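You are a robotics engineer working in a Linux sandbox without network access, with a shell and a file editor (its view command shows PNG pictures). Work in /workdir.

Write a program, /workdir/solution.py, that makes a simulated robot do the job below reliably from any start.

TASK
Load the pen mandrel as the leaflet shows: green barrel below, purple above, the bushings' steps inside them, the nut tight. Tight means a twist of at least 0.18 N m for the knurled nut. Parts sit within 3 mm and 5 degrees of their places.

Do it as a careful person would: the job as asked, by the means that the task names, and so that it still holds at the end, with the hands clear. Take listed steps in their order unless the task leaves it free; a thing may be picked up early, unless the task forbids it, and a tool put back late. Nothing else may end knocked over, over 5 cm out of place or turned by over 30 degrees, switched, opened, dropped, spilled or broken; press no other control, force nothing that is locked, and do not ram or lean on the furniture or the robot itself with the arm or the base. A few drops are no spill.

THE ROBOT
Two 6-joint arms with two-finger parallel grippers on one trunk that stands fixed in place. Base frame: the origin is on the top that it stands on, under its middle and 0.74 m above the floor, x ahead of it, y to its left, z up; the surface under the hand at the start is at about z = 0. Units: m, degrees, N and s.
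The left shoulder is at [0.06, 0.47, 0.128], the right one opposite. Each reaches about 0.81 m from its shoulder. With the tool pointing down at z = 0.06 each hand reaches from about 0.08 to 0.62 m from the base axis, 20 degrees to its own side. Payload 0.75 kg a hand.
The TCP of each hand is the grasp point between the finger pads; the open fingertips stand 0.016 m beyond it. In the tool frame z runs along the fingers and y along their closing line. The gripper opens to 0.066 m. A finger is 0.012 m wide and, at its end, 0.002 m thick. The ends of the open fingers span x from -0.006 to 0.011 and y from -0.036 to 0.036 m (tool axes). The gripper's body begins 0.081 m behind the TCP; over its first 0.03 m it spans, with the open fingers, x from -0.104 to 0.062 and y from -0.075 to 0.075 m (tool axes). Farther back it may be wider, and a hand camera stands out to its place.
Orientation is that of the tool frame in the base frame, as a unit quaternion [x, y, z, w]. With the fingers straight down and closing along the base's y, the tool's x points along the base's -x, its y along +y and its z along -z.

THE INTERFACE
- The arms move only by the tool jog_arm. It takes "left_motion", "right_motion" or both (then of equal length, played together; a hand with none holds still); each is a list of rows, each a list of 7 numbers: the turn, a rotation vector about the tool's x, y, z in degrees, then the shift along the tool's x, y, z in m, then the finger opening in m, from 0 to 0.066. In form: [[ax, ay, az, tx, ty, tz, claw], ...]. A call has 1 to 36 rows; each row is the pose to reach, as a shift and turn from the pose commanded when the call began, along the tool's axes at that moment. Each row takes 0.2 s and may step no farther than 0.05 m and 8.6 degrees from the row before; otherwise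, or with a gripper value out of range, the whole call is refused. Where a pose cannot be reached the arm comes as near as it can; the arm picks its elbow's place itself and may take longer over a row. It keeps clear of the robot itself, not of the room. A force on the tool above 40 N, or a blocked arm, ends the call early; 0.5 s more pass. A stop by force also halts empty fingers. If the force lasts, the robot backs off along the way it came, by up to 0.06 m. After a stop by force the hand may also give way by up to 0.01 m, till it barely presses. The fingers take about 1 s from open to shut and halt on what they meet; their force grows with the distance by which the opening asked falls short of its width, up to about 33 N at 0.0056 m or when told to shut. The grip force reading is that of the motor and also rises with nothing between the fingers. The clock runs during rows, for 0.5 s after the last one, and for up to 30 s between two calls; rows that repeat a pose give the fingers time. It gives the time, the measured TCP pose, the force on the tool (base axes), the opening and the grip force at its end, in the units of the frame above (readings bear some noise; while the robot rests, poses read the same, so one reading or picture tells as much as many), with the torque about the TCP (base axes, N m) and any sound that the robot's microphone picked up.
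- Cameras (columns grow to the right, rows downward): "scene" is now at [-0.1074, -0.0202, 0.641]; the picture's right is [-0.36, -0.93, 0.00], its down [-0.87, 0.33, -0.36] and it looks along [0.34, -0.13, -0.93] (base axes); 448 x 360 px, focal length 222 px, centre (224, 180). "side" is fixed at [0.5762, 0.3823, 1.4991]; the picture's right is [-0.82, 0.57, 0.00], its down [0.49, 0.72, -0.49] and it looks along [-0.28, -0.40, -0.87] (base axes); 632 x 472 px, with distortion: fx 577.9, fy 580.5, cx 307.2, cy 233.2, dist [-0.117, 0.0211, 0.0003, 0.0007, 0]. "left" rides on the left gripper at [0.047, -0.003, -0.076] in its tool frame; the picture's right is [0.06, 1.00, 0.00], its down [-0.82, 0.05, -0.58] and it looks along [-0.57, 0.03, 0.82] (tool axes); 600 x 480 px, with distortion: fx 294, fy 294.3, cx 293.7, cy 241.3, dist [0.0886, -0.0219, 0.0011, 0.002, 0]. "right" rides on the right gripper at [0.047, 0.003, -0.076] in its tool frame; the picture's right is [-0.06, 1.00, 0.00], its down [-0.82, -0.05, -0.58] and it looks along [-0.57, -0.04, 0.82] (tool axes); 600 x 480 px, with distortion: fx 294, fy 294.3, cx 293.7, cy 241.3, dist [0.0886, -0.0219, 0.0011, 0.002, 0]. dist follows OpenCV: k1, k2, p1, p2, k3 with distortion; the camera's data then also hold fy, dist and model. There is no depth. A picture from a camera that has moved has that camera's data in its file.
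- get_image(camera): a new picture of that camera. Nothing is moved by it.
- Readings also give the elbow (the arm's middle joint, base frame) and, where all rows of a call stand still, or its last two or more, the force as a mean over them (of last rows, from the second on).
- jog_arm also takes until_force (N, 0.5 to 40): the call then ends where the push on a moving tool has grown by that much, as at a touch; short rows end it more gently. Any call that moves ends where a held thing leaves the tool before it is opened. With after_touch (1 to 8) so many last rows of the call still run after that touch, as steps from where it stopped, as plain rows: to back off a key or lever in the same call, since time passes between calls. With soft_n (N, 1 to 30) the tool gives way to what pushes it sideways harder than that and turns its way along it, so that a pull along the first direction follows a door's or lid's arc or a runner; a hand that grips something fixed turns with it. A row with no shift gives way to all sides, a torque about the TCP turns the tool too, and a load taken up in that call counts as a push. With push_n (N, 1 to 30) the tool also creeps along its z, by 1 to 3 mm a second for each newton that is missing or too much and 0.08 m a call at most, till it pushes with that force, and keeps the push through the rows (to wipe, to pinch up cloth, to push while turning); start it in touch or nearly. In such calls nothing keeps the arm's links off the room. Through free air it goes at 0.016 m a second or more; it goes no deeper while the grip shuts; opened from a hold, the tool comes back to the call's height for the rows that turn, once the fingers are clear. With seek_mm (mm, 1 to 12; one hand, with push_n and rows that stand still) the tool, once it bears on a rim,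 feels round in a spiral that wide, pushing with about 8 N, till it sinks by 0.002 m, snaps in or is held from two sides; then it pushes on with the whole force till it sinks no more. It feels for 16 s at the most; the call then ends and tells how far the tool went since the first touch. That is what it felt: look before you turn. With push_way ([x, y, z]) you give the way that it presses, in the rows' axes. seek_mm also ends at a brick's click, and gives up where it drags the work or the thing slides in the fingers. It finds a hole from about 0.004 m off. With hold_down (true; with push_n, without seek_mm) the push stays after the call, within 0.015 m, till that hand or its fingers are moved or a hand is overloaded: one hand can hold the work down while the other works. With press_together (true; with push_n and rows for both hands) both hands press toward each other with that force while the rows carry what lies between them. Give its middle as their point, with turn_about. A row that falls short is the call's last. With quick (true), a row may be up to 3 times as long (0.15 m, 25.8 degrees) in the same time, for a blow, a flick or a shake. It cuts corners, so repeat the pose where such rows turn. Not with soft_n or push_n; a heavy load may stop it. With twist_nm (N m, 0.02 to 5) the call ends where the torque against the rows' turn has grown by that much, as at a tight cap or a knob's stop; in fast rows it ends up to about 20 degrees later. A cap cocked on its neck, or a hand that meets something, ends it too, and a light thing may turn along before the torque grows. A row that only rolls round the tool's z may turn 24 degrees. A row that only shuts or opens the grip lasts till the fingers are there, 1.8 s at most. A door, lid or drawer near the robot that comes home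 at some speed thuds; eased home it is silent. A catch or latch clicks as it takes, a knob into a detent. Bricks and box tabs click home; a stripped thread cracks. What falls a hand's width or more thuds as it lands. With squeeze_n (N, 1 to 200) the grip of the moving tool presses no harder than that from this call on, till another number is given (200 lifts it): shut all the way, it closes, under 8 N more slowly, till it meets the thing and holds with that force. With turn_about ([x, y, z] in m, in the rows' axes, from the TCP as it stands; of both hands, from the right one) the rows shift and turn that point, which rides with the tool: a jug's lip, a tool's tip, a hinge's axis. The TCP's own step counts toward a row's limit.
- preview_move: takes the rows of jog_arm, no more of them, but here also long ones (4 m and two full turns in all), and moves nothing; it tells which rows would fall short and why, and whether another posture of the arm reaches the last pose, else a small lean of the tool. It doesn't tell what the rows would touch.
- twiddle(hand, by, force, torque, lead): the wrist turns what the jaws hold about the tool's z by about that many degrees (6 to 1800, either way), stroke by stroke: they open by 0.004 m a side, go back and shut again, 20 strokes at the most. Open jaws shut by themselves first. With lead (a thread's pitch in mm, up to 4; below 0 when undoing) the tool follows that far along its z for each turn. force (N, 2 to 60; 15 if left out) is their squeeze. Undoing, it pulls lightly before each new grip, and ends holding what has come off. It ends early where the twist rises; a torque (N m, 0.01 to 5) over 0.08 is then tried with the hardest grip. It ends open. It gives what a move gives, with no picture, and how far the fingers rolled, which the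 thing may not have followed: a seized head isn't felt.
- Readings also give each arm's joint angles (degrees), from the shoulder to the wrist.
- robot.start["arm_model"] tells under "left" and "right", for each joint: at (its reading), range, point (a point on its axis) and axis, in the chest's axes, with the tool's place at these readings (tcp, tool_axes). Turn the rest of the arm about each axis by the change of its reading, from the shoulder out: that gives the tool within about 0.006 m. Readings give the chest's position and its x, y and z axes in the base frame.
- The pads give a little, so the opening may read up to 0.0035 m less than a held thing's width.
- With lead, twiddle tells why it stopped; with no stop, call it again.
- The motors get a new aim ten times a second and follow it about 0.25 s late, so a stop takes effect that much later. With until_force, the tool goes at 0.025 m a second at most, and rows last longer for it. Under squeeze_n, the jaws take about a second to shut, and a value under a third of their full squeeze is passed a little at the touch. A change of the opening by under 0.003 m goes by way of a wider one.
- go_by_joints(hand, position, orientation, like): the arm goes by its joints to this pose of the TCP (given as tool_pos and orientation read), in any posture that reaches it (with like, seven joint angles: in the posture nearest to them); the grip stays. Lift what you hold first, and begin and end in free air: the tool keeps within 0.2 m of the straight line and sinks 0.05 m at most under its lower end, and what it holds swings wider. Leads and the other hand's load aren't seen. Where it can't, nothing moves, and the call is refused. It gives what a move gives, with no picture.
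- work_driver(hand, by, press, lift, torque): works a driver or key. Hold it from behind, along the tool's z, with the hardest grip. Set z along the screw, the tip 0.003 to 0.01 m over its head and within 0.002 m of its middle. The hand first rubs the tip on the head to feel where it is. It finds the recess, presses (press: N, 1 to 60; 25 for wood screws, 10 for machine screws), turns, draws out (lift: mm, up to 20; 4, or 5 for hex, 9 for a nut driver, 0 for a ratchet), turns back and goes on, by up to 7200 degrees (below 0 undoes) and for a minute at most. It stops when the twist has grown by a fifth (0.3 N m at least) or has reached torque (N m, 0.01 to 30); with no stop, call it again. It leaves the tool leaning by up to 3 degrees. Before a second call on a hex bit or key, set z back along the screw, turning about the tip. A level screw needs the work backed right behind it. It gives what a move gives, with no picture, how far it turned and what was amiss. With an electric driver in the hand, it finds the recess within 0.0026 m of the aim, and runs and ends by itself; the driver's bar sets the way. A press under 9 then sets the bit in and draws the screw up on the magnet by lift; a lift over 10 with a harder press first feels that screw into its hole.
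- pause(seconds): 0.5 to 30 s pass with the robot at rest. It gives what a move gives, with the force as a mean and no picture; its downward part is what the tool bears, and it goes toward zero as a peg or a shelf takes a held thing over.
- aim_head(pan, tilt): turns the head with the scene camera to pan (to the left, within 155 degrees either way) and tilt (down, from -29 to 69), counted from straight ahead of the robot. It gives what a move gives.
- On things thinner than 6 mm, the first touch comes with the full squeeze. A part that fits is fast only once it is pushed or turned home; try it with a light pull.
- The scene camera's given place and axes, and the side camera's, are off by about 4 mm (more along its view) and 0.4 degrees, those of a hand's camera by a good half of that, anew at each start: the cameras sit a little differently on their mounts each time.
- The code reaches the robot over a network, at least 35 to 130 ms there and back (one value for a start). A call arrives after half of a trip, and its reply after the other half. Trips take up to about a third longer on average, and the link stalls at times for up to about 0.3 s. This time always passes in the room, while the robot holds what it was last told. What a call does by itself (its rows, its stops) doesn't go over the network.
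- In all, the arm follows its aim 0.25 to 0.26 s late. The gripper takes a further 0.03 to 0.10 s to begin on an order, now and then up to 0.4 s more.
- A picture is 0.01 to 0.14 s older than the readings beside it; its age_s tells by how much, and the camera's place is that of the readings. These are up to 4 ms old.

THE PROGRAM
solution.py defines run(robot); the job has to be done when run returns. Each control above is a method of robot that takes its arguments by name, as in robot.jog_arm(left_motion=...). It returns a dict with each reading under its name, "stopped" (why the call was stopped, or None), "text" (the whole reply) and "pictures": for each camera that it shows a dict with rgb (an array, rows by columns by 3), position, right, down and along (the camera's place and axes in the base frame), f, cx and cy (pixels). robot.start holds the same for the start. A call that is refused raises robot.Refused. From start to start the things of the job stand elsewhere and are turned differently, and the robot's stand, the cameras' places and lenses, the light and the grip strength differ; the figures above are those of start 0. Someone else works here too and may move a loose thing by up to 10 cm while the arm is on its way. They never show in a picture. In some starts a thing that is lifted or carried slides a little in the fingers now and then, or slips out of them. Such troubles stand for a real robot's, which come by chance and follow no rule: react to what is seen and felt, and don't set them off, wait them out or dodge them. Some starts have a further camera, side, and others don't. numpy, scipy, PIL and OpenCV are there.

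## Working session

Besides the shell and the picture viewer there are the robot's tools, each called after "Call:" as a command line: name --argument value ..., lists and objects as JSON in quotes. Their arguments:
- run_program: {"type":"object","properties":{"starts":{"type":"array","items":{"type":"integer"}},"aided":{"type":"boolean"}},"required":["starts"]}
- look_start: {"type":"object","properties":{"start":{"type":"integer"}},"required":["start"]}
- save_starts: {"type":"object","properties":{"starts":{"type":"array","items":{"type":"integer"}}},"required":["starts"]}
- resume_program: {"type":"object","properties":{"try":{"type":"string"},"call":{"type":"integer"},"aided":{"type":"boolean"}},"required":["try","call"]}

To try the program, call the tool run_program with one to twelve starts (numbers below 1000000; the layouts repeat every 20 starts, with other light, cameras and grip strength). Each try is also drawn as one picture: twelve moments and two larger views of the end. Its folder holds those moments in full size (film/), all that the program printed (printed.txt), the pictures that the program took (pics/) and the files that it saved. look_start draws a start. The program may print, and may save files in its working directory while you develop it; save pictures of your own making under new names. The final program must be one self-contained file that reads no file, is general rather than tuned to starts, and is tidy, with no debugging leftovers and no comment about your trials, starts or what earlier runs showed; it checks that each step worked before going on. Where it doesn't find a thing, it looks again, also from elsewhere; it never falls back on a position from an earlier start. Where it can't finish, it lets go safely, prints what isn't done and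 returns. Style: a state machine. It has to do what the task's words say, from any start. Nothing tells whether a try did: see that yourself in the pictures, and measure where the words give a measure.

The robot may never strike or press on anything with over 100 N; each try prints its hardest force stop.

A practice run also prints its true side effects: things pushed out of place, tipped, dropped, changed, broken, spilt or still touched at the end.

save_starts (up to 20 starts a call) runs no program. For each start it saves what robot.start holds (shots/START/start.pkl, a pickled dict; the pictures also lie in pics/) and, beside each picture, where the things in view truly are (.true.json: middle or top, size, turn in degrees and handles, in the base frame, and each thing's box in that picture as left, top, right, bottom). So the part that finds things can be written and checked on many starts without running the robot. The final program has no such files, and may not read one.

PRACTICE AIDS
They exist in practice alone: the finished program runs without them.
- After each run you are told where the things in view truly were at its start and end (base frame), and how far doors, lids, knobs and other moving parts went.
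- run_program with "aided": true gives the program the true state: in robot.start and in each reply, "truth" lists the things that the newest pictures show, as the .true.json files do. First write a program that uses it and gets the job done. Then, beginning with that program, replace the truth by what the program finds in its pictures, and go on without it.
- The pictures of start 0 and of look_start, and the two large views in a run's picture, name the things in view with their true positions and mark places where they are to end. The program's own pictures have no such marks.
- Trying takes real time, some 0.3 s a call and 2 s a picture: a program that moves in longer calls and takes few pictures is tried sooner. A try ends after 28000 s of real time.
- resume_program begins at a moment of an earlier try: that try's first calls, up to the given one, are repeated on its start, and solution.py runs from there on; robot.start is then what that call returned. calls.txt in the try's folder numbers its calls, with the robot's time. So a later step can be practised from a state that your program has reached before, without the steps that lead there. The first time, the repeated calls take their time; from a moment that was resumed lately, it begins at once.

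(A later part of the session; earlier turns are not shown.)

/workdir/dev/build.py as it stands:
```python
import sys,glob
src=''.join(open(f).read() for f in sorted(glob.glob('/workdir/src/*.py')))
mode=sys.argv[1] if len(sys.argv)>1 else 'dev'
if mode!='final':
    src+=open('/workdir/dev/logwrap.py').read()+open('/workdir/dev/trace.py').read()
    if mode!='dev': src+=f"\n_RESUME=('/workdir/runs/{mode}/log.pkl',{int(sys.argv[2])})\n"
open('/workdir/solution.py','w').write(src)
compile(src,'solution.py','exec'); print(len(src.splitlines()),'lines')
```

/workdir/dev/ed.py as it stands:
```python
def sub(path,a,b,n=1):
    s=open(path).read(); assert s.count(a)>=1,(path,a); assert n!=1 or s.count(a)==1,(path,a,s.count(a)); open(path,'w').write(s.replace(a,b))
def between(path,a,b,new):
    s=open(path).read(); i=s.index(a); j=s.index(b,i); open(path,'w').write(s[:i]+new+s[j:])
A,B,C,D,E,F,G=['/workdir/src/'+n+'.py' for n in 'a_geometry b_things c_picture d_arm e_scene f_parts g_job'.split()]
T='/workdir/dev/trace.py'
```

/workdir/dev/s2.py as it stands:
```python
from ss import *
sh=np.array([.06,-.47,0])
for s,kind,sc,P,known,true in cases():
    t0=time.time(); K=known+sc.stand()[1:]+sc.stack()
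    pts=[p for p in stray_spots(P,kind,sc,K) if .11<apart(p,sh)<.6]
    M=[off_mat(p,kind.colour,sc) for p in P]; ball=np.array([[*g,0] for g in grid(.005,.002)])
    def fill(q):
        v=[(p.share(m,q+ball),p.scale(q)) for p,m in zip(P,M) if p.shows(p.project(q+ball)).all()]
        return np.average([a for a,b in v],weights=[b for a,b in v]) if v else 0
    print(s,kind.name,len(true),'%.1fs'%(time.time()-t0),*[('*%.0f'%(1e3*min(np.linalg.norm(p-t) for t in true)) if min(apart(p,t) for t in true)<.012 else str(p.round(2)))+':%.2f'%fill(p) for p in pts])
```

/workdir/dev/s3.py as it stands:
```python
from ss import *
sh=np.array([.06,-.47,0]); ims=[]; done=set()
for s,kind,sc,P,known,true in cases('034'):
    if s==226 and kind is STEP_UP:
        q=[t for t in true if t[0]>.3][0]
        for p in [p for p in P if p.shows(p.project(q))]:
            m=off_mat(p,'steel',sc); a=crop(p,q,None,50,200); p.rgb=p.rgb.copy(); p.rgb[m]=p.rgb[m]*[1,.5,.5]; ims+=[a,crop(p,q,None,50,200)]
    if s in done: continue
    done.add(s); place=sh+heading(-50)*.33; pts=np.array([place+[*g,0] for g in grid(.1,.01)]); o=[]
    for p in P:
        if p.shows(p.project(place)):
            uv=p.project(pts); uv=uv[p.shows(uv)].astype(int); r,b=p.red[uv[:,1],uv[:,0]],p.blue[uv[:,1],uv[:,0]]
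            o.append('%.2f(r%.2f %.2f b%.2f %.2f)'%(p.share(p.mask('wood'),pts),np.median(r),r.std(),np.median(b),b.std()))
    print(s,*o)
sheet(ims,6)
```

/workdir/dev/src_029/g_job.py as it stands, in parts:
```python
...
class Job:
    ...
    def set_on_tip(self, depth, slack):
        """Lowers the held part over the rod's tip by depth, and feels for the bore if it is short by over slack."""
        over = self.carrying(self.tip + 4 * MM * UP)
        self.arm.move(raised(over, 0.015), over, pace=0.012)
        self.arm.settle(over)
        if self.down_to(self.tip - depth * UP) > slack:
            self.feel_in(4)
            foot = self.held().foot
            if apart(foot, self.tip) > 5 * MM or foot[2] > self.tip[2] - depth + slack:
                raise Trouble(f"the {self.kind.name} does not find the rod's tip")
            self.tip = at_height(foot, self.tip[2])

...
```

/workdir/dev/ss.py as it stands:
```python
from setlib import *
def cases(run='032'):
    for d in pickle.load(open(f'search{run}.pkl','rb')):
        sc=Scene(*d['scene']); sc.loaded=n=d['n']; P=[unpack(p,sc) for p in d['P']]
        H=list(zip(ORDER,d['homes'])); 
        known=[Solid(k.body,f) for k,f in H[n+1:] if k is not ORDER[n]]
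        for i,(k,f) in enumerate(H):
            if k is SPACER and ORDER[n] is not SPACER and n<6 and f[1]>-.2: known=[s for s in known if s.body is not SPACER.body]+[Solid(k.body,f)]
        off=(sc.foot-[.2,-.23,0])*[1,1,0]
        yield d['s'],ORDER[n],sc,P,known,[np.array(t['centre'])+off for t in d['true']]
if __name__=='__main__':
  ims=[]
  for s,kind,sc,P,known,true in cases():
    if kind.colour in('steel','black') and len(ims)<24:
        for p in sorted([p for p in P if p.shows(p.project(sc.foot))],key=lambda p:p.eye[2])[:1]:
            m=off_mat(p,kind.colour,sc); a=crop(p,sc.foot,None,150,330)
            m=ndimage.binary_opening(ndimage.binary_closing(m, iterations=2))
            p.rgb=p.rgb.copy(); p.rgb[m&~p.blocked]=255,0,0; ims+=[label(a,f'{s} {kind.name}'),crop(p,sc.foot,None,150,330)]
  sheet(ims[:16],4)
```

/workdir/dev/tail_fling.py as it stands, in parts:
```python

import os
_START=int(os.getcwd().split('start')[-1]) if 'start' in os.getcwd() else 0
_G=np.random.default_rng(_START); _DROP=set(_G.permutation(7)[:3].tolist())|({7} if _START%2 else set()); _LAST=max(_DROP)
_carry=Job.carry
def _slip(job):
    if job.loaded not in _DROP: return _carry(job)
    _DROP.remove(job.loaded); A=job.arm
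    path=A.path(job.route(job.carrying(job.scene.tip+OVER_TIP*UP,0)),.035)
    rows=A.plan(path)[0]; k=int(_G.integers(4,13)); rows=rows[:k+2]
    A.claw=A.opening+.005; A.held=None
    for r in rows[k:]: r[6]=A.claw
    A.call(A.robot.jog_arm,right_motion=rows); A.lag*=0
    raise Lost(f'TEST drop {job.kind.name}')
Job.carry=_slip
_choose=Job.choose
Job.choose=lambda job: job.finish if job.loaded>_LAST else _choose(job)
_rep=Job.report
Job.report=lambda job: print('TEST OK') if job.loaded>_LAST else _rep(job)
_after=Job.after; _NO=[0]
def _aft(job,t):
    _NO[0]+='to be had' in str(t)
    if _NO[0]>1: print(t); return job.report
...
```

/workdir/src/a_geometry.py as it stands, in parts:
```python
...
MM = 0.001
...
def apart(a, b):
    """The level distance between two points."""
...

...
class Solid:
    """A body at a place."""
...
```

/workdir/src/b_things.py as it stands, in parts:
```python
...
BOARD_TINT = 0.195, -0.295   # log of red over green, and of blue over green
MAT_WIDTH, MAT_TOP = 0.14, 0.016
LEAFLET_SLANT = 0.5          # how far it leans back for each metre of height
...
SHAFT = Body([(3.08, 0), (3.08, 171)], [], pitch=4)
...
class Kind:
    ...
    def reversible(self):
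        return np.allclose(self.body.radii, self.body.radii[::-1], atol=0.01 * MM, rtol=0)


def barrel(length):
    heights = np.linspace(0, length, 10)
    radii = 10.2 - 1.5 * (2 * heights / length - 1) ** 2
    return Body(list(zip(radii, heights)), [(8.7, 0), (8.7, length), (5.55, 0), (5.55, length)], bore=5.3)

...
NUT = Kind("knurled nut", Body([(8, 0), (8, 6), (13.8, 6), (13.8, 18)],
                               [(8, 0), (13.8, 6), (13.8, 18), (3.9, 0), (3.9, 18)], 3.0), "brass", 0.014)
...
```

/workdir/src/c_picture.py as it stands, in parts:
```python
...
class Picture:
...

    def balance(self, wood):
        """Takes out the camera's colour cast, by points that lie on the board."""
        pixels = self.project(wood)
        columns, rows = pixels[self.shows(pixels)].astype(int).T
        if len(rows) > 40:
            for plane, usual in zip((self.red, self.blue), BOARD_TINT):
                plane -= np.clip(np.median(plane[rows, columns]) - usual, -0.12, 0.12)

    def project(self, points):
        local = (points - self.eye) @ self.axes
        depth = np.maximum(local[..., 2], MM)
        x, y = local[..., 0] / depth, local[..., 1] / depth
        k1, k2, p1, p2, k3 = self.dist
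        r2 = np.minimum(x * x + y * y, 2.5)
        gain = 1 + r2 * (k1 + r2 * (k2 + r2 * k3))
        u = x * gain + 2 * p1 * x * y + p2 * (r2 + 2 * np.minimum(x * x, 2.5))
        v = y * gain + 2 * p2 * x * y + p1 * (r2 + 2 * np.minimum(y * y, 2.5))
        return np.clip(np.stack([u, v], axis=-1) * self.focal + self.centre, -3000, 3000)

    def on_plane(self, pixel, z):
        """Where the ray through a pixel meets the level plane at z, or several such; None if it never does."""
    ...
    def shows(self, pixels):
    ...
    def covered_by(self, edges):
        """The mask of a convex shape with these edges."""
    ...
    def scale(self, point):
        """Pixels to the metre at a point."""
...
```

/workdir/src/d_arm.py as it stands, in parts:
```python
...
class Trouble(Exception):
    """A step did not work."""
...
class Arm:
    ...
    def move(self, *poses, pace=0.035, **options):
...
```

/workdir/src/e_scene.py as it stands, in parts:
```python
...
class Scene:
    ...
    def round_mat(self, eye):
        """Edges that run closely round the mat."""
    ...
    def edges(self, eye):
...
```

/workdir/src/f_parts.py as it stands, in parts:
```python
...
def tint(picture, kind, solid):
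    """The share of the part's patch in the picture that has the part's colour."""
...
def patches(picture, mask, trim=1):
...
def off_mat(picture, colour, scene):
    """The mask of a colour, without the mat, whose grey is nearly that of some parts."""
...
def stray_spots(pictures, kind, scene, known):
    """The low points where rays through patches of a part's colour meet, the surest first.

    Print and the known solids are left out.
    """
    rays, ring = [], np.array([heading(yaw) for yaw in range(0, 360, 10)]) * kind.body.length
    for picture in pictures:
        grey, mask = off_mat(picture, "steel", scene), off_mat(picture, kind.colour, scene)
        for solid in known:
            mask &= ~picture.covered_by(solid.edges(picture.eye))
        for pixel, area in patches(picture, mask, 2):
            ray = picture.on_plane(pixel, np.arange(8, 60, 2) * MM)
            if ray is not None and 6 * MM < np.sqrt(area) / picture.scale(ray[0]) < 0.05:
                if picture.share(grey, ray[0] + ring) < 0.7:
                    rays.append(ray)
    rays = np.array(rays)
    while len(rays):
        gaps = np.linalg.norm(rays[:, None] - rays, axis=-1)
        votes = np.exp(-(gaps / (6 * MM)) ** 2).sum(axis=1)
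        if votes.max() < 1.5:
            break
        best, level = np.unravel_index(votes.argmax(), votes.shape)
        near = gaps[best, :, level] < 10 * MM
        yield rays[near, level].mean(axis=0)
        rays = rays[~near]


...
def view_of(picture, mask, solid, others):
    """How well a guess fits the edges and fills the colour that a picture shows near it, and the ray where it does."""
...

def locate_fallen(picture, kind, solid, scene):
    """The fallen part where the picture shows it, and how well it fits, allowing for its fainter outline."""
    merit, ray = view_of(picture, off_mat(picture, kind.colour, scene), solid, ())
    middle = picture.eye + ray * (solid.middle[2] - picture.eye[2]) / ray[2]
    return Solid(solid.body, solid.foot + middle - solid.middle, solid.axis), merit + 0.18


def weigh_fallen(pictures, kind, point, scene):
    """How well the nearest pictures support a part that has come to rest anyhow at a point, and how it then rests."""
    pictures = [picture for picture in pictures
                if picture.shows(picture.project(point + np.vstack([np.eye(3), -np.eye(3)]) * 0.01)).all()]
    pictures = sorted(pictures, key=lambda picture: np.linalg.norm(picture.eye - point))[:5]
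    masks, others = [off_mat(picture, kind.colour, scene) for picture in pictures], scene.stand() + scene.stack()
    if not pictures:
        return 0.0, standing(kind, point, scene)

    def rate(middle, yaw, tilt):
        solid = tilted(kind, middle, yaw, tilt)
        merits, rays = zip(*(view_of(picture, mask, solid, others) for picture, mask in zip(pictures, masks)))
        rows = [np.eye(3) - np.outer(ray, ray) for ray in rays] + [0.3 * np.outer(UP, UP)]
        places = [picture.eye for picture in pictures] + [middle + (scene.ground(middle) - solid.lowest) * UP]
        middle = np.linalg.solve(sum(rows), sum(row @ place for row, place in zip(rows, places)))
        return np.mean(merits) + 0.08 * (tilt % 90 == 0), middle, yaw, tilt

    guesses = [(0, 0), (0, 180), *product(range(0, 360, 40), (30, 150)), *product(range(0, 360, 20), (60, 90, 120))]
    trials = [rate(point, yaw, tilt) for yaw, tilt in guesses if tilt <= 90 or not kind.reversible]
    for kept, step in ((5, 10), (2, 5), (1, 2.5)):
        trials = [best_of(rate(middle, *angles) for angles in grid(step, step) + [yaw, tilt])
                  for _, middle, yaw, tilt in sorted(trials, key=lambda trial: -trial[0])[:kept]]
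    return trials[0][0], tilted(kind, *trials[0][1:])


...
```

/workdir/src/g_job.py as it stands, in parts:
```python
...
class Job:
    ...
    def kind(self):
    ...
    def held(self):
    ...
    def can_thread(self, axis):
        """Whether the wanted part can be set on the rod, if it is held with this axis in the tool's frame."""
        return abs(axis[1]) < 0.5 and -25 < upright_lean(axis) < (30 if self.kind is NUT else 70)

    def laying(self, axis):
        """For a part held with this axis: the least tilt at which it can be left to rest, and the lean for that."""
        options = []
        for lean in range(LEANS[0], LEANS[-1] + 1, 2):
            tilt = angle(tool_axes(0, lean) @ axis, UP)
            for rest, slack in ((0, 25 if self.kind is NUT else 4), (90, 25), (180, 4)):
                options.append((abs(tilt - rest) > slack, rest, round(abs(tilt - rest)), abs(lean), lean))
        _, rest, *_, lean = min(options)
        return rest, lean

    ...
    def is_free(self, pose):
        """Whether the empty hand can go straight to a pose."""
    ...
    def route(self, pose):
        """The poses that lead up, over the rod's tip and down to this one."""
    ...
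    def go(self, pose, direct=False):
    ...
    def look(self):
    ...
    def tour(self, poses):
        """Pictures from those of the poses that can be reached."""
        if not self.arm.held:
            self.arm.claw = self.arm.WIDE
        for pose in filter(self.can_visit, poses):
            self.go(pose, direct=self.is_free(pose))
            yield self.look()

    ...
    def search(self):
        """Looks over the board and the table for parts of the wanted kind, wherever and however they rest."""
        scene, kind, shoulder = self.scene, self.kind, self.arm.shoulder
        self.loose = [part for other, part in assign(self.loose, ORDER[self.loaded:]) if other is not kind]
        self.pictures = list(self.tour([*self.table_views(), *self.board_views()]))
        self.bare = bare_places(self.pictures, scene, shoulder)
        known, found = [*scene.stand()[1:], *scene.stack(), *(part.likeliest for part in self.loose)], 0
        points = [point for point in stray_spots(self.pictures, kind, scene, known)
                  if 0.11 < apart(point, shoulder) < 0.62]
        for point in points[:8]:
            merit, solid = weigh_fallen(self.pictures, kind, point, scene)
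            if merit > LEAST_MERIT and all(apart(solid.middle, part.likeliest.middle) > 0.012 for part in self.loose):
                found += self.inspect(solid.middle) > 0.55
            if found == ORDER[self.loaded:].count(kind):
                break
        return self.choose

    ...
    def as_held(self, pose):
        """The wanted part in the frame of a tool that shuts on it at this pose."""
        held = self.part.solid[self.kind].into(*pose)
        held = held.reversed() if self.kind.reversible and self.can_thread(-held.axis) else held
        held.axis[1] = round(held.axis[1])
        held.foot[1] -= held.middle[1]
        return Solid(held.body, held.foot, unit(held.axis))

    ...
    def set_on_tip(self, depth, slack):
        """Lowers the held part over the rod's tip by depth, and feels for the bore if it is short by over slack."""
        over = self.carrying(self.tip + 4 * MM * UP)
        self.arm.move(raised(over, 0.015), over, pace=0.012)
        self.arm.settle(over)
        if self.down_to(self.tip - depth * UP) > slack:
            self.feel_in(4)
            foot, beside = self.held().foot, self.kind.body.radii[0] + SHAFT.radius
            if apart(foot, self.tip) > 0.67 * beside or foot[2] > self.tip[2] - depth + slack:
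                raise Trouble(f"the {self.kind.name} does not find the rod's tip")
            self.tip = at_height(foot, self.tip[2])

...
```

View /tmp/m.jpg

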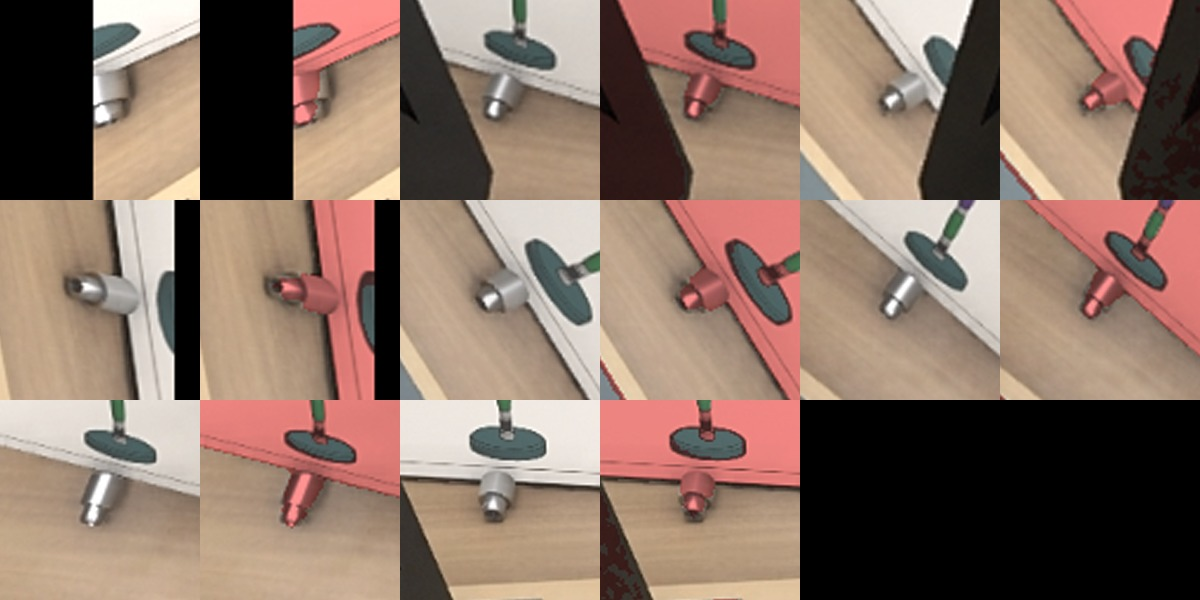

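```bash
cd /workdir/dev; cat > p.py <<'E'
from ed import *
between(C,'    def balance(self, wood):','    def project(','''    def balance(self, board):
        """Takes out the camera's colour cast, by points that lie on the board, or else by the table's wood."""
        pixels = self.project(board)
        (columns, rows), tint = pixels[self.shows(pixels)].astype(int).T, BOARD_TINT
        if len(rows) <= 40:
            (rows, columns), tint = np.nonzero((self.red > 0.04) & (self.blue < -0.04) & ~self.blocked), TABLE_TINT
        if len(rows) > 40:
            for plane, usual in zip((self.red, self.blue), tint):
                plane -= np.clip(np.median(plane[rows, columns]) - usual, -0.16, 0.16)

''')
sub(B,'''MAT_WIDTH, MAT_TOP =''','''TABLE_TINT = 0.23, -0.25
MAT_WIDTH, MAT_TOP =''')
between(F,'''    Print and the known''','''    rays = np.array(rays)''','''    The known solids are left out, and so are large things with the print on them.
    """
    rays, large = [], cv2.getStructuringElement(cv2.MORPH_ELLIPSE, (41, 41))
    for picture in pictures:
        things = ~picture.mask("wood") & ~picture.covered_by(scene.round_mat(picture.eye))
        things = cv2.morphologyEx(ndimage.binary_dilation(things).astype(np.uint8), cv2.MORPH_OPEN, large)
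        mask = off_mat(picture, kind.colour, scene) & (things == 0)
        for solid in known:
            mask &= ~picture.covered_by(solid.edges(picture.eye))
        for pixel, area in patches(picture, mask, 2):
            ray = picture.on_plane(pixel, np.arange(8, 60, 2) * MM)
            if ray is not None and 6 * MM < np.sqrt(area) / picture.scale(ray[0]) < 0.05:
                rays.append(ray)
''')
between(F,'''def locate_fallen(''','''def weigh_fallen(''','''def locate_fallen(picture, kind, solid, scene):
    """The fallen part where the picture shows it, and how well it fits. If its outline is faint, its colour counts."""
    merit, ray = view_of(picture, off_mat(picture, kind.colour, scene), solid, ())
    if merit < 0.45:
        return solid, min(0.5, 2 * tint(picture, kind, solid))
    middle = picture.eye + ray * (solid.middle[2] - picture.eye[2]) / ray[2]
    return Solid(solid.body, solid.foot + middle - solid.middle, solid.axis), merit


''')
sub(G,'''            foot, beside = self.held().foot, self.kind.body.radii[0] + SHAFT.radius
            if apart(foot, self.tip) > 0.67 * beside or foot[2]''','''            foot = self.held().foot
            if apart(foot, self.tip) > self.kind.body.bore + 2 * MM or foot[2]''')
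sub(B,'''        return np.allclose(self.body.radii, self.body.radii[::-1], atol=0.01 * MM, rtol=0)
''','''        return np.allclose(self.body.radii, self.body.radii[::-1], atol=0.01 * MM, rtol=0)

    @property
    def squat(self):
        """Whether it rights itself when it is set down a little aslant."""
        return self.body.radii[0] > 0.4 * self.body.length
''')
sub(G,'(30 if self.kind is NUT else 70)','(30 if self.kind.squat else 70)')
sub(G,'(0, 25 if self.kind is NUT else 4)','(0, 25 if self.kind.squat else 4)')
sub(G,'if self.kind.reversible and self.can_thread(-held.axis) else held','if self.kind.reversible and held.axis[2] > 0 else held')
sub(G,'''            self.go(pose, direct=self.is_free(pose))
            yield self.look()''','''            self.arm.move(*([pose] if self.is_free(pose) else self.route(pose)))
            if self.arm.reply["stopped"]:
                raise Trouble("the hand was stopped on its way")
            yield self.look()''')
E
python p.py; sed -i "s/in cases():/in [*cases('032'),*cases('034')]:/; s/+':%.2f'%fill(p)//" s2.py; python s2.py | cut -c1-200; python s3.py
```

```text
225 1.00(r0.23 0.02 b-0.25 0.03) 1.00(r0.23 0.02 b-0.26 0.03) 1.00(r0.23 0.02 b-0.26 0.03) 1.00(r0.23 0.02 b-0.24 0.03) 1.00(r0.23 0.02 b-0.25 0.03) 1.00(r0.22 0.02 b-0.24 0.04)
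226 1.00(r0.23 0.02 b-0.25 0.03) 1.00(r0.22 0.02 b-0.26 0.03) 1.00(r0.23 0.02 b-0.26 0.03) 1.00(r0.23 0.02 b-0.25 0.02) 1.00(r0.23 0.02 b-0.25 0.03) 1.00(r0.22 0.02 b-0.24 0.03)
227 1.00(r0.24 0.02 b-0.25 0.02) 1.00(r0.23 0.01 b-0.25 0.02) 1.00(r0.23 0.02 b-0.25 0.03) 1.00(r0.23 0.01 b-0.24 0.02) 1.00(r0.22 0.02 b-0.24 0.02) 1.00(r0.22 0.02 b-0.25 0.03)
228 1.00(r0.24 0.01 b-0.25 0.02) 1.00(r0.22 0.01 b-0.24 0.02) 1.00(r0.22 0.02 b-0.25 0.03) 1.00(r0.22 0.01 b-0.24 0.02) 1.00(r0.22 0.01 b-0.24 0.02) 1.00(r0.23 0.02 b-0.24 0.03)
229 1.00(r0.24 0.02 b-0.25 0.03) 1.00(r0.23 0.01 b-0.25 0.03) 1.00(r0.23 0.02 b-0.26 0.03) 1.00(r0.23 0.01 b-0.24 0.02) 1.00(r0.23 0.02 b-0.24 0.02) 1.00(r0.22 0.02 b-0.25 0.03)
230 1.00(r0.24 0.02 b-0.25 0.03) 1.00(r0.23 0.01 b-0.25 0.02) 1.00(r0.23 0.02 b-0.25 0.03) 1.00(r0.22 0.01 b-0.24 0.02) 1.00(r0.22 0.01 b-0.24 0.03) 1.00(r0.23 0.02 b-0.25 0.03)
```

```bash
cd /workdir/dev; python s2.py 2>&1 | cut -c1-200; echo rc $?; free -m
```

```text
rc 0
               total        used        free      shared  buff/cache   available
Mem:            3984         242        3840          13          51        3742
Swap:              0           0           0
```

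```bash
cd /workdir/dev; sed -i "s/in \[\*cases('032'),\*cases('034')\]:/in (c for r in ('032','034') for c in cases(r)):/" s2.py; python s2.py 2>&1 | cut -c1-170
```

```text
218 lower end bushing 2 0.9s *2 [ 0.32 -0.1   0.01] [ 0.38 -0.51  0.01] [ 0.11 -0.91  0.01] [ 0.36 -0.43  0.01] [ 0.55 -0.49  0.01] [ 0.32 -0.15  0.02] [ 0.12 -0.37  0.01
219 lower end bushing 2 0.9s *4 [ 0.33 -0.08  0.01] [ 0.32 -0.49  0.01] [ 0.11 -0.92  0.01] [ 0.21 -0.75  0.01] [ 0.34 -0.1   0.01] [ 0.32 -0.41  0.01] [ 0.06 -0.78  0.01
219 purple barrel 1 0.8s *2
219 upper end bushing 1 0.8s *4 [ 0.33 -0.08  0.01] [ 0.32 -0.49  0.01] [ 0.11 -0.92  0.01] [ 0.33 -0.12  0.04] [ 0.5  -0.5   0.01] [ 0.32 -0.41  0.02]
220 black spacer 2 0.8s *1 *4 [ 0.2  -0.16  0.04] [ 0.21 -0.74  0.01]
220 lower end bushing 2 0.8s *4 [ 0.25 -0.31  0.03] [ 0.34 -0.12  0.01] [ 0.33 -0.54  0.01] [ 0.35 -0.14  0.01] [ 0.33 -0.18  0.03] [ 0.51 -0.54  0.01] [ 0.32 -0.2   0.03
221 black spacer 2 0.8s *4 *8 [ 0.12 -0.37  0.01]
221 green barrel 1 0.7s *7
221 purple barrel 1 0.7s *2
221 black spacer 1 0.8s *6 [ 0.12 -0.37  0.01] [ 0.03 -0.12  0.01]
222 black spacer 2 0.8s *6 *4 [ 0.03 -0.12  0.01] [ 0.21 -0.75  0.01] [ 0.1  -0.91  0.01] [ 0.09 -0.76  0.01] [ 0.1  -0.79  0.01] [ 0.05 -0.78  0.01]
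222 purple barrel 1 0.7s *12 [ 0.22 -0.21  0.05] [ 0.25 -0.22  0.06]
222 upper end bushing 1 0.8s *8 [ 0.34 -0.12  0.01] [ 0.35 -0.15  0.02] [ 0.31 -0.53  0.01] [ 0.1  -0.92  0.01] [ 0.49 -0.54  0.01] [ 0.05 -0.78  0.01]
222 black spacer 1 0.8s *4 [ 0.1  -0.92  0.01] [ 0.21 -0.75  0.01] [ 0.1  -0.79  0.01] [ 0.09 -0.76  0.01] [ 0.07 -0.93  0.01] [ 0.03 -0.12  0.01] [ 0.05 -0.78  0.01]
223 green barrel 1 0.7s *3
225 green barrel 1 0.7s *4
225 purple barrel 1 0.8s *2
225 upper end bushing 1 0.8s *4 [ 0.37 -0.53  0.01] [ 0.32 -0.12  0.01] [ 0.55 -0.51  0.01] [ 0.05 -0.78  0.01] [ 0.1  -0.92  0.01] [ 0.43 -0.09  0.05] [ 0.08 -0.66  0.01
226 black spacer 2 0.8s *8 *6
226 lower end bushing 2 0.8s *2 [ 0.31 -0.51  0.01] [ 0.36 -0.09  0.01] [ 0.1  -0.92  0.01] [ 0.49 -0.53  0.01] [ 0.21 -0.74  0.01] [ 0.36 -0.13  0.05] [ 0.36 -0.15  0.05
227 black spacer 2 0.8s *6 *3 [ 0.1  -0.92  0.01]
227 double bushing 1 0.8s *3 [ 0.32 -0.48  0.01] [ 0.33 -0.06  0.01] [ 0.1  -0.92  0.01] [ 0.32 -0.39  0.01] [ 0.38 -0.14  0.06] [ 0.05 -0.78  0.01] [ 0.08 -0.66  0.01] [
228 black spacer 2 0.8s *8 *1 [ 0.11 -0.79  0.01] [ 0.09 -0.76  0.01] [ 0.05 -0.78  0.03] [ 0.08 -0.66  0.01] [ 0.12 -0.37  0.01] [ 0.21 -0.74  0.01]
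229 black spacer 2 0.8s *4 *12
229 lower end bushing 2 0.8s *2 [ 0.33 -0.49  0.01] [ 0.2  -0.75  0.01] [ 0.09 -0.92  0.01] [ 0.04 -0.78  0.01] [ 0.33 -0.41  0.01] [ 0.32 -0.08  0.01] [ 0.32 -0.12  0.05
229 black spacer 1 0.8s *4
229 knurled nut 1 0.7s *5
230 lower end bushing 2 0.8s *6 [ 0.37 -0.49  0.02] [ 0.22 -0.74  0.01] [ 0.31 -0.09  0.01] [ 0.12 -0.91  0.01] [ 0.32 -0.13  0.02] [ 0.06 -0.78  0.01] [ 0.09 -0.65  0.01
```

```bash
cd /workdir/dev; sed -i 's/found += self.inspect(solid.middle) > 0.55/found += self.inspect(solid.middle) > 0.48/' ../src/g_job.py; python build.py dev; cat tail_fling.py >> ../solution.py
```

```text
2002 lines
```

Call:
run_program --starts '[231,232,233,234,235,236]' --aided true

```text
start 231: the program ran to its end; ended at 1073 s after 1032 calls; force stops 0; side effects: none; picture: runs/035_start231/film.png
truly, at the start (base frame, m): black spacer middle [0.165, -0.12, 0.024], turned 90.0 degrees; green pen barrel middle [0.235, -0.37, 0.041], turned 90.0 degrees; double bushing middle [0.165, 0.0, 0.03], turned 90.0 degrees; purple pen barrel middle [0.235, -0.09, 0.036], turned 90.0 degrees; end bushing middle [0.165, -0.06, 0.027], turned 90.0 degrees; black spacer middle [0.165, -0.34, 0.024], turned 90.0 degrees; knurled nut middle [0.2, -0.46, 0.023], turned -90.0 degrees; mandrel leaflet middle [0.423, -0.319, 0.133], turned -91.0 degrees; blue t-shirt middle [0.342, 0.233, 0.031]; red t-shirt middle [0.668, -0.323, 0.031]; mandrel stand middle [0.2, -0.23, 0.126], turned -90.0 degrees; mandrel parts board middle [0.2, -0.23, 0.013], turned -90.0 degrees; folded green t-shirt middle [0.095, 0.195, 0.031], turned -89.0 degrees; folded green t-shirt middle [0.105, 0.199, 0.01], turned -91.0 degrees
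truly, at the end (base frame, m): black spacer middle [0.2, -0.23, 0.22], turned 75.0 degrees; end bushing middle [0.2, -0.23, 0.08], turned 131.0 degrees; green pen barrel middle [0.201, -0.23, 0.111], turned 131.0 degrees; double bushing middle [0.2, -0.23, 0.145], turned 126.0 degrees; purple pen barrel middle [0.201, -0.23, 0.174], turned -134.0 degrees; end bushing middle [0.2, -0.23, 0.199], turned 74.0 degrees; black spacer middle [0.2, -0.23, 0.06], turned 59.0 degrees; knurled nut middle [0.2, -0.23, 0.244], turned -162.0 degrees; mandrel stand middle [0.2, -0.23, 0.126], turned -90.0 degrees; mandrel parts board middle [0.2, -0.23, 0.013], turned -90.0 degrees; blue t-shirt middle [0.342, 0.233, 0.031]; mandrel leaflet middle [0.423, -0.319, 0.133], turned -91.0 degrees; folded green t-shirt middle [0.095, 0.195, 0.031], turned -89.0 degrees; folded green t-shirt middle [0.105, 0.199, 0.01], turned -91.0 degrees
[43] TEST drop black spacer
[427] TEST drop double bushing
[597] TEST drop purple barrel
[858] TEST drop knurled nut
[1032] TEST OK

start 232: the program ran to its end; ended at 972 s after 883 calls; force stops 0; side effects: none; picture: runs/035_start232/film.png
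truly, at the start (base frame, m): black spacer middle [0.165, -0.12, 0.024], turned 90.0 degrees; green pen barrel middle [0.235, -0.37, 0.041], turned 90.0 degrees; purple pen barrel middle [0.235, -0.09, 0.036], turned 90.0 degrees; black spacer middle [0.165, -0.34, 0.024], turned 90.0 degrees; knurled nut middle [0.2, -0.46, 0.023], turned -90.0 degrees; mandrel leaflet middle [0.432, -0.263, 0.133], turned -89.0 degrees; blue t-shirt middle [0.342, 0.233, 0.031]; mandrel stand middle [0.2, -0.23, 0.126], turned -90.0 degrees; red t-shirt middle [0.668, -0.323, 0.031]; mandrel parts board middle [0.2, -0.23, 0.013], turned -90.0 degrees; folded green t-shirt middle [0.095, 0.195, 0.031], turned -89.0 degrees; folded green t-shirt middle [0.105, 0.199, 0.01], turned -91.0 degrees
truly, at the end (base frame, m): black spacer middle [0.165, -0.121, 0.024], turned 73.0 degrees; end bushing middle [0.201, -0.231, 0.08], turned 97.0 degrees; green pen barrel middle [0.201, -0.231, 0.111], turned 96.0 degrees; double bushing middle [0.201, -0.231, 0.145], turned 97.0 degrees; purple pen barrel middle [0.201, -0.231, 0.174], turned 86.0 degrees; end bushing middle [0.201, -0.231, 0.199], turned 5.0 degrees; black spacer middle [0.201, -0.231, 0.06], turned 133.0 degrees; knurled nut middle [0.2, -0.46, 0.023], turned -90.0 degrees; mandrel stand middle [0.201, -0.231, 0.126], turned -91.0 degrees; blue t-shirt middle [0.342, 0.233, 0.031]; mandrel parts board middle [0.2, -0.23, 0.013], turned -90.0 degrees; mandrel leaflet middle [0.432, -0.263, 0.133], turned -89.0 degrees; folded green t-shirt middle [0.095, 0.195, 0.031], turned -89.0 degrees; folded green t-shirt middle [0.105, 0.199, 0.01], turned -91.0 degrees
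[194] TEST drop lower end bushing
[392] the lower end bushing does not find the rod's tip
[399] the lower end bushing does not find the rod's tip
[470] TEST drop double bushing
[684] TEST drop upper end bushing
[883] TEST OK

start 233: the program ran to its end; ended at 1236 s after 1166 calls; force stops 0; side effects: none; picture: runs/035_start233/film.png
truly, at the start (base frame, m): green pen barrel middle [0.235, -0.37, 0.041], turned 90.0 degrees; purple pen barrel middle [0.235, -0.09, 0.036], turned 90.0 degrees; knurled nut middle [0.2, -0.46, 0.023], turned -90.0 degrees; mandrel leaflet middle [0.433, -0.316, 0.133], turned -81.0 degrees; blue t-shirt middle [0.342, 0.233, 0.031]; mandrel stand middle [0.2, -0.23, 0.126], turned -90.0 degrees; mandrel parts board middle [0.2, -0.23, 0.013], turned -90.0 degrees; folded green t-shirt middle [0.095, 0.195, 0.031], turned -89.0 degrees
truly, at the end (base frame, m): black spacer middle [0.2, -0.23, 0.22], turned 77.0 degrees; green pen barrel middle [0.201, -0.23, 0.111], turned 115.0 degrees; purple pen barrel middle [0.201, -0.23, 0.174], turned -138.0 degrees; black spacer middle [0.201, -0.23, 0.06], turned -114.0 degrees; knurled nut middle [0.216, -0.46, 0.023], turned -93.0 degrees; mandrel stand middle [0.201, -0.23, 0.126], turned -90.0 degrees; mandrel parts board middle [0.2, -0.23, 0.013], turned -90.0 degrees; mandrel leaflet middle [0.433, -0.316, 0.133], turned -81.0 degrees; blue t-shirt middle [0.342, 0.233, 0.031]; folded green t-shirt middle [0.095, 0.195, 0.031], turned -89.0 degrees
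[44] TEST drop black spacer
[467] TEST drop green barrel
[714] TEST drop purple barrel
[958] TEST drop knurled nut
[1062] no knurled nut is to be had
[1166] no knurled nut is to be had
[1166] Not done: knurled nut

start 234: the program ran to its end; ended at 914 s after 873 calls; force stops 0; side effects: none; picture: runs/035_start234/film.png
truly, at the start (base frame, m): black spacer middle [0.165, -0.12, 0.024], turned 90.0 degrees; green pen barrel middle [0.235, -0.37, 0.041], turned 90.0 degrees; double bushing middle [0.165, 0.0, 0.03], turned 90.0 degrees; purple pen barrel middle [0.235, -0.09, 0.036], turned 90.0 degrees; end bushing middle [0.165, -0.06, 0.027], turned 90.0 degrees; black spacer middle [0.165, -0.34, 0.024], turned 90.0 degrees; knurled nut middle [0.2, -0.46, 0.023], turned -90.0 degrees; mandrel leaflet middle [0.405, -0.276, 0.133], turned -86.0 degrees; blue t-shirt middle [0.342, 0.233, 0.031]; mandrel stand middle [0.2, -0.23, 0.126], turned -90.0 degrees; mandrel parts board middle [0.2, -0.23, 0.013], turned -90.0 degrees; folded green t-shirt middle [0.095, 0.195, 0.031], turned -89.0 degrees
truly, at the end (base frame, m): green pen barrel middle [0.2, -0.229, 0.111], turned 131.0 degrees; purple pen barrel middle [0.2, -0.229, 0.174], turned -149.0 degrees; end bushing middle [0.2, -0.229, 0.199], turned 73.0 degrees; knurled nut middle [0.2, -0.46, 0.023], turned -90.0 degrees; mandrel stand middle [0.2, -0.23, 0.126], turned -90.0 degrees; mandrel parts board middle [0.2, -0.23, 0.013], turned -90.0 degrees; mandrel leaflet middle [0.405, -0.276, 0.133], turned -86.0 degrees; blue t-shirt middle [0.342, 0.233, 0.031]; folded green t-shirt middle [0.095, 0.195, 0.031], turned -89.0 degrees
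[208] TEST drop lower end bushing
[478] TEST drop purple barrel
[670] TEST drop black spacer
[771] no black spacer is to be had
[873] no black spacer is to be had
[873] Not done: black spacer, knurled nut

start 235: the program ran to its end; ended at 1667 s after 1525 calls; force stops 0; side effects: none; picture: runs/035_start235/film.png
truly, at the start (base frame, m): black spacer middle [0.165, -0.12, 0.024], turned 90.0 degrees; green pen barrel middle [0.235, -0.37, 0.041], turned 90.0 degrees; double bushing middle [0.165, 0.0, 0.03], turned 90.0 degrees; purple pen barrel middle [0.235, -0.09, 0.036], turned 90.0 degrees; end bushing middle [0.165, -0.06, 0.027], turned 90.0 degrees; black spacer middle [0.165, -0.34, 0.024], turned 90.0 degrees; knurled nut middle [0.2, -0.46, 0.023], turned -90.0 degrees; mandrel leaflet middle [0.442, -0.3, 0.133], turned -96.0 degrees; blue t-shirt middle [0.342, 0.233, 0.031]; mandrel stand middle [0.2, -0.23, 0.126], turned -90.0 degrees; red t-shirt middle [0.668, -0.323, 0.031]; mandrel parts board middle [0.2, -0.23, 0.013], turned -90.0 degrees; folded green t-shirt middle [0.095, 0.195, 0.031], turned -89.0 degrees; folded green t-shirt middle [0.105, 0.199, 0.01], turned -91.0 degrees
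truly, at the end (base frame, m): black spacer middle [0.2, -0.23, 0.22], turned 33.0 degrees; green pen barrel middle [0.2, -0.23, 0.111], turned 129.0 degrees; purple pen barrel middle [0.2, -0.23, 0.174], turned 94.0 degrees; black spacer middle [0.2, -0.23, 0.06], turned 94.0 degrees; knurled nut middle [0.207, -0.74, 0.009], turned -12.0 degrees; blue t-shirt middle [0.342, 0.233, 0.031]; folded green t-shirt middle [0.095, 0.195, 0.031], turned -89.0 degrees; folded green t-shirt middle [0.105, 0.199, 0.01], turned -91.0 degrees
[247] TEST drop lower end bushing
[568] TEST drop upper end bushing
[731] no upper end bushing is to be had
[987] TEST drop black spacer
[1162] TEST drop knurled nut
[1350] the part left the fingers
[1525] no knurled nut is to be had
[1525] Not done: knurled nut

start 236: the program ran to its end; ended at 898 s after 913 calls; force stops 0; side effects: none; picture: runs/035_start236/film.png
truly, at the start (base frame, m): black spacer middle [0.165, -0.12, 0.024], turned 90.0 degrees; end bushing middle [0.165, -0.4, 0.025], turned 90.0 degrees; green pen barrel middle [0.235, -0.37, 0.041], turned 90.0 degrees; double bushing middle [0.165, 0.0, 0.03], turned 90.0 degrees; purple pen barrel middle [0.235, -0.09, 0.036], turned 90.0 degrees; end bushing middle [0.165, -0.06, 0.027], turned 90.0 degrees; black spacer middle [0.165, -0.34, 0.024], turned 90.0 degrees; knurled nut middle [0.2, -0.46, 0.023], turned -90.0 degrees; mandrel leaflet middle [0.441, -0.316, 0.133], turned -87.0 degrees; blue t-shirt middle [0.342, 0.233, 0.031]; mandrel stand middle [0.2, -0.23, 0.126], turned -90.0 degrees; red t-shirt middle [0.668, -0.323, 0.031]; mandrel parts board middle [0.2, -0.23, 0.013], turned -90.0 degrees; folded green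 t-shirt middle [0.095, 0.195, 0.031], turned -89.0 degrees; folded green t-shirt middle [0.105, 0.199, 0.01], turned -91.0 degrees
truly, at the end (base frame, m): black spacer middle [0.165, -0.12, 0.024], turned 90.0 degrees; end bushing middle [0.2, -0.229, 0.08], turned 133.0 degrees; green pen barrel middle [0.2, -0.229, 0.111], turned 133.0 degrees; double bushing middle [0.2, -0.229, 0.145], turned 71.0 degrees; purple pen barrel middle [0.2, -0.229, 0.174], turned 77.0 degrees; end bushing middle [0.2, -0.229, 0.199], turned 65.0 degrees; black spacer middle [0.2, -0.229, 0.06], turned -119.0 degrees; knurled nut middle [0.2, -0.46, 0.023], turned -90.0 degrees; mandrel stand middle [0.2, -0.229, 0.126], turned -90.0 degrees; blue t-shirt middle [0.342, 0.233, 0.031]; mandrel parts board middle [0.2, -0.23, 0.013], turned -90.0 degrees; mandrel leaflet middle [0.441, -0.316, 0.133], turned -87.0 degrees; folded green t-shirt middle [0.095, 0.195, 0.031], turned -89.0 degrees; folded green t-shirt middle [0.105, 0.199, 0.01], turned -91.0 degrees
[44] TEST drop black spacer
[591] TEST drop purple barrel
[757] TEST drop upper end bushing
[913] TEST OK
```

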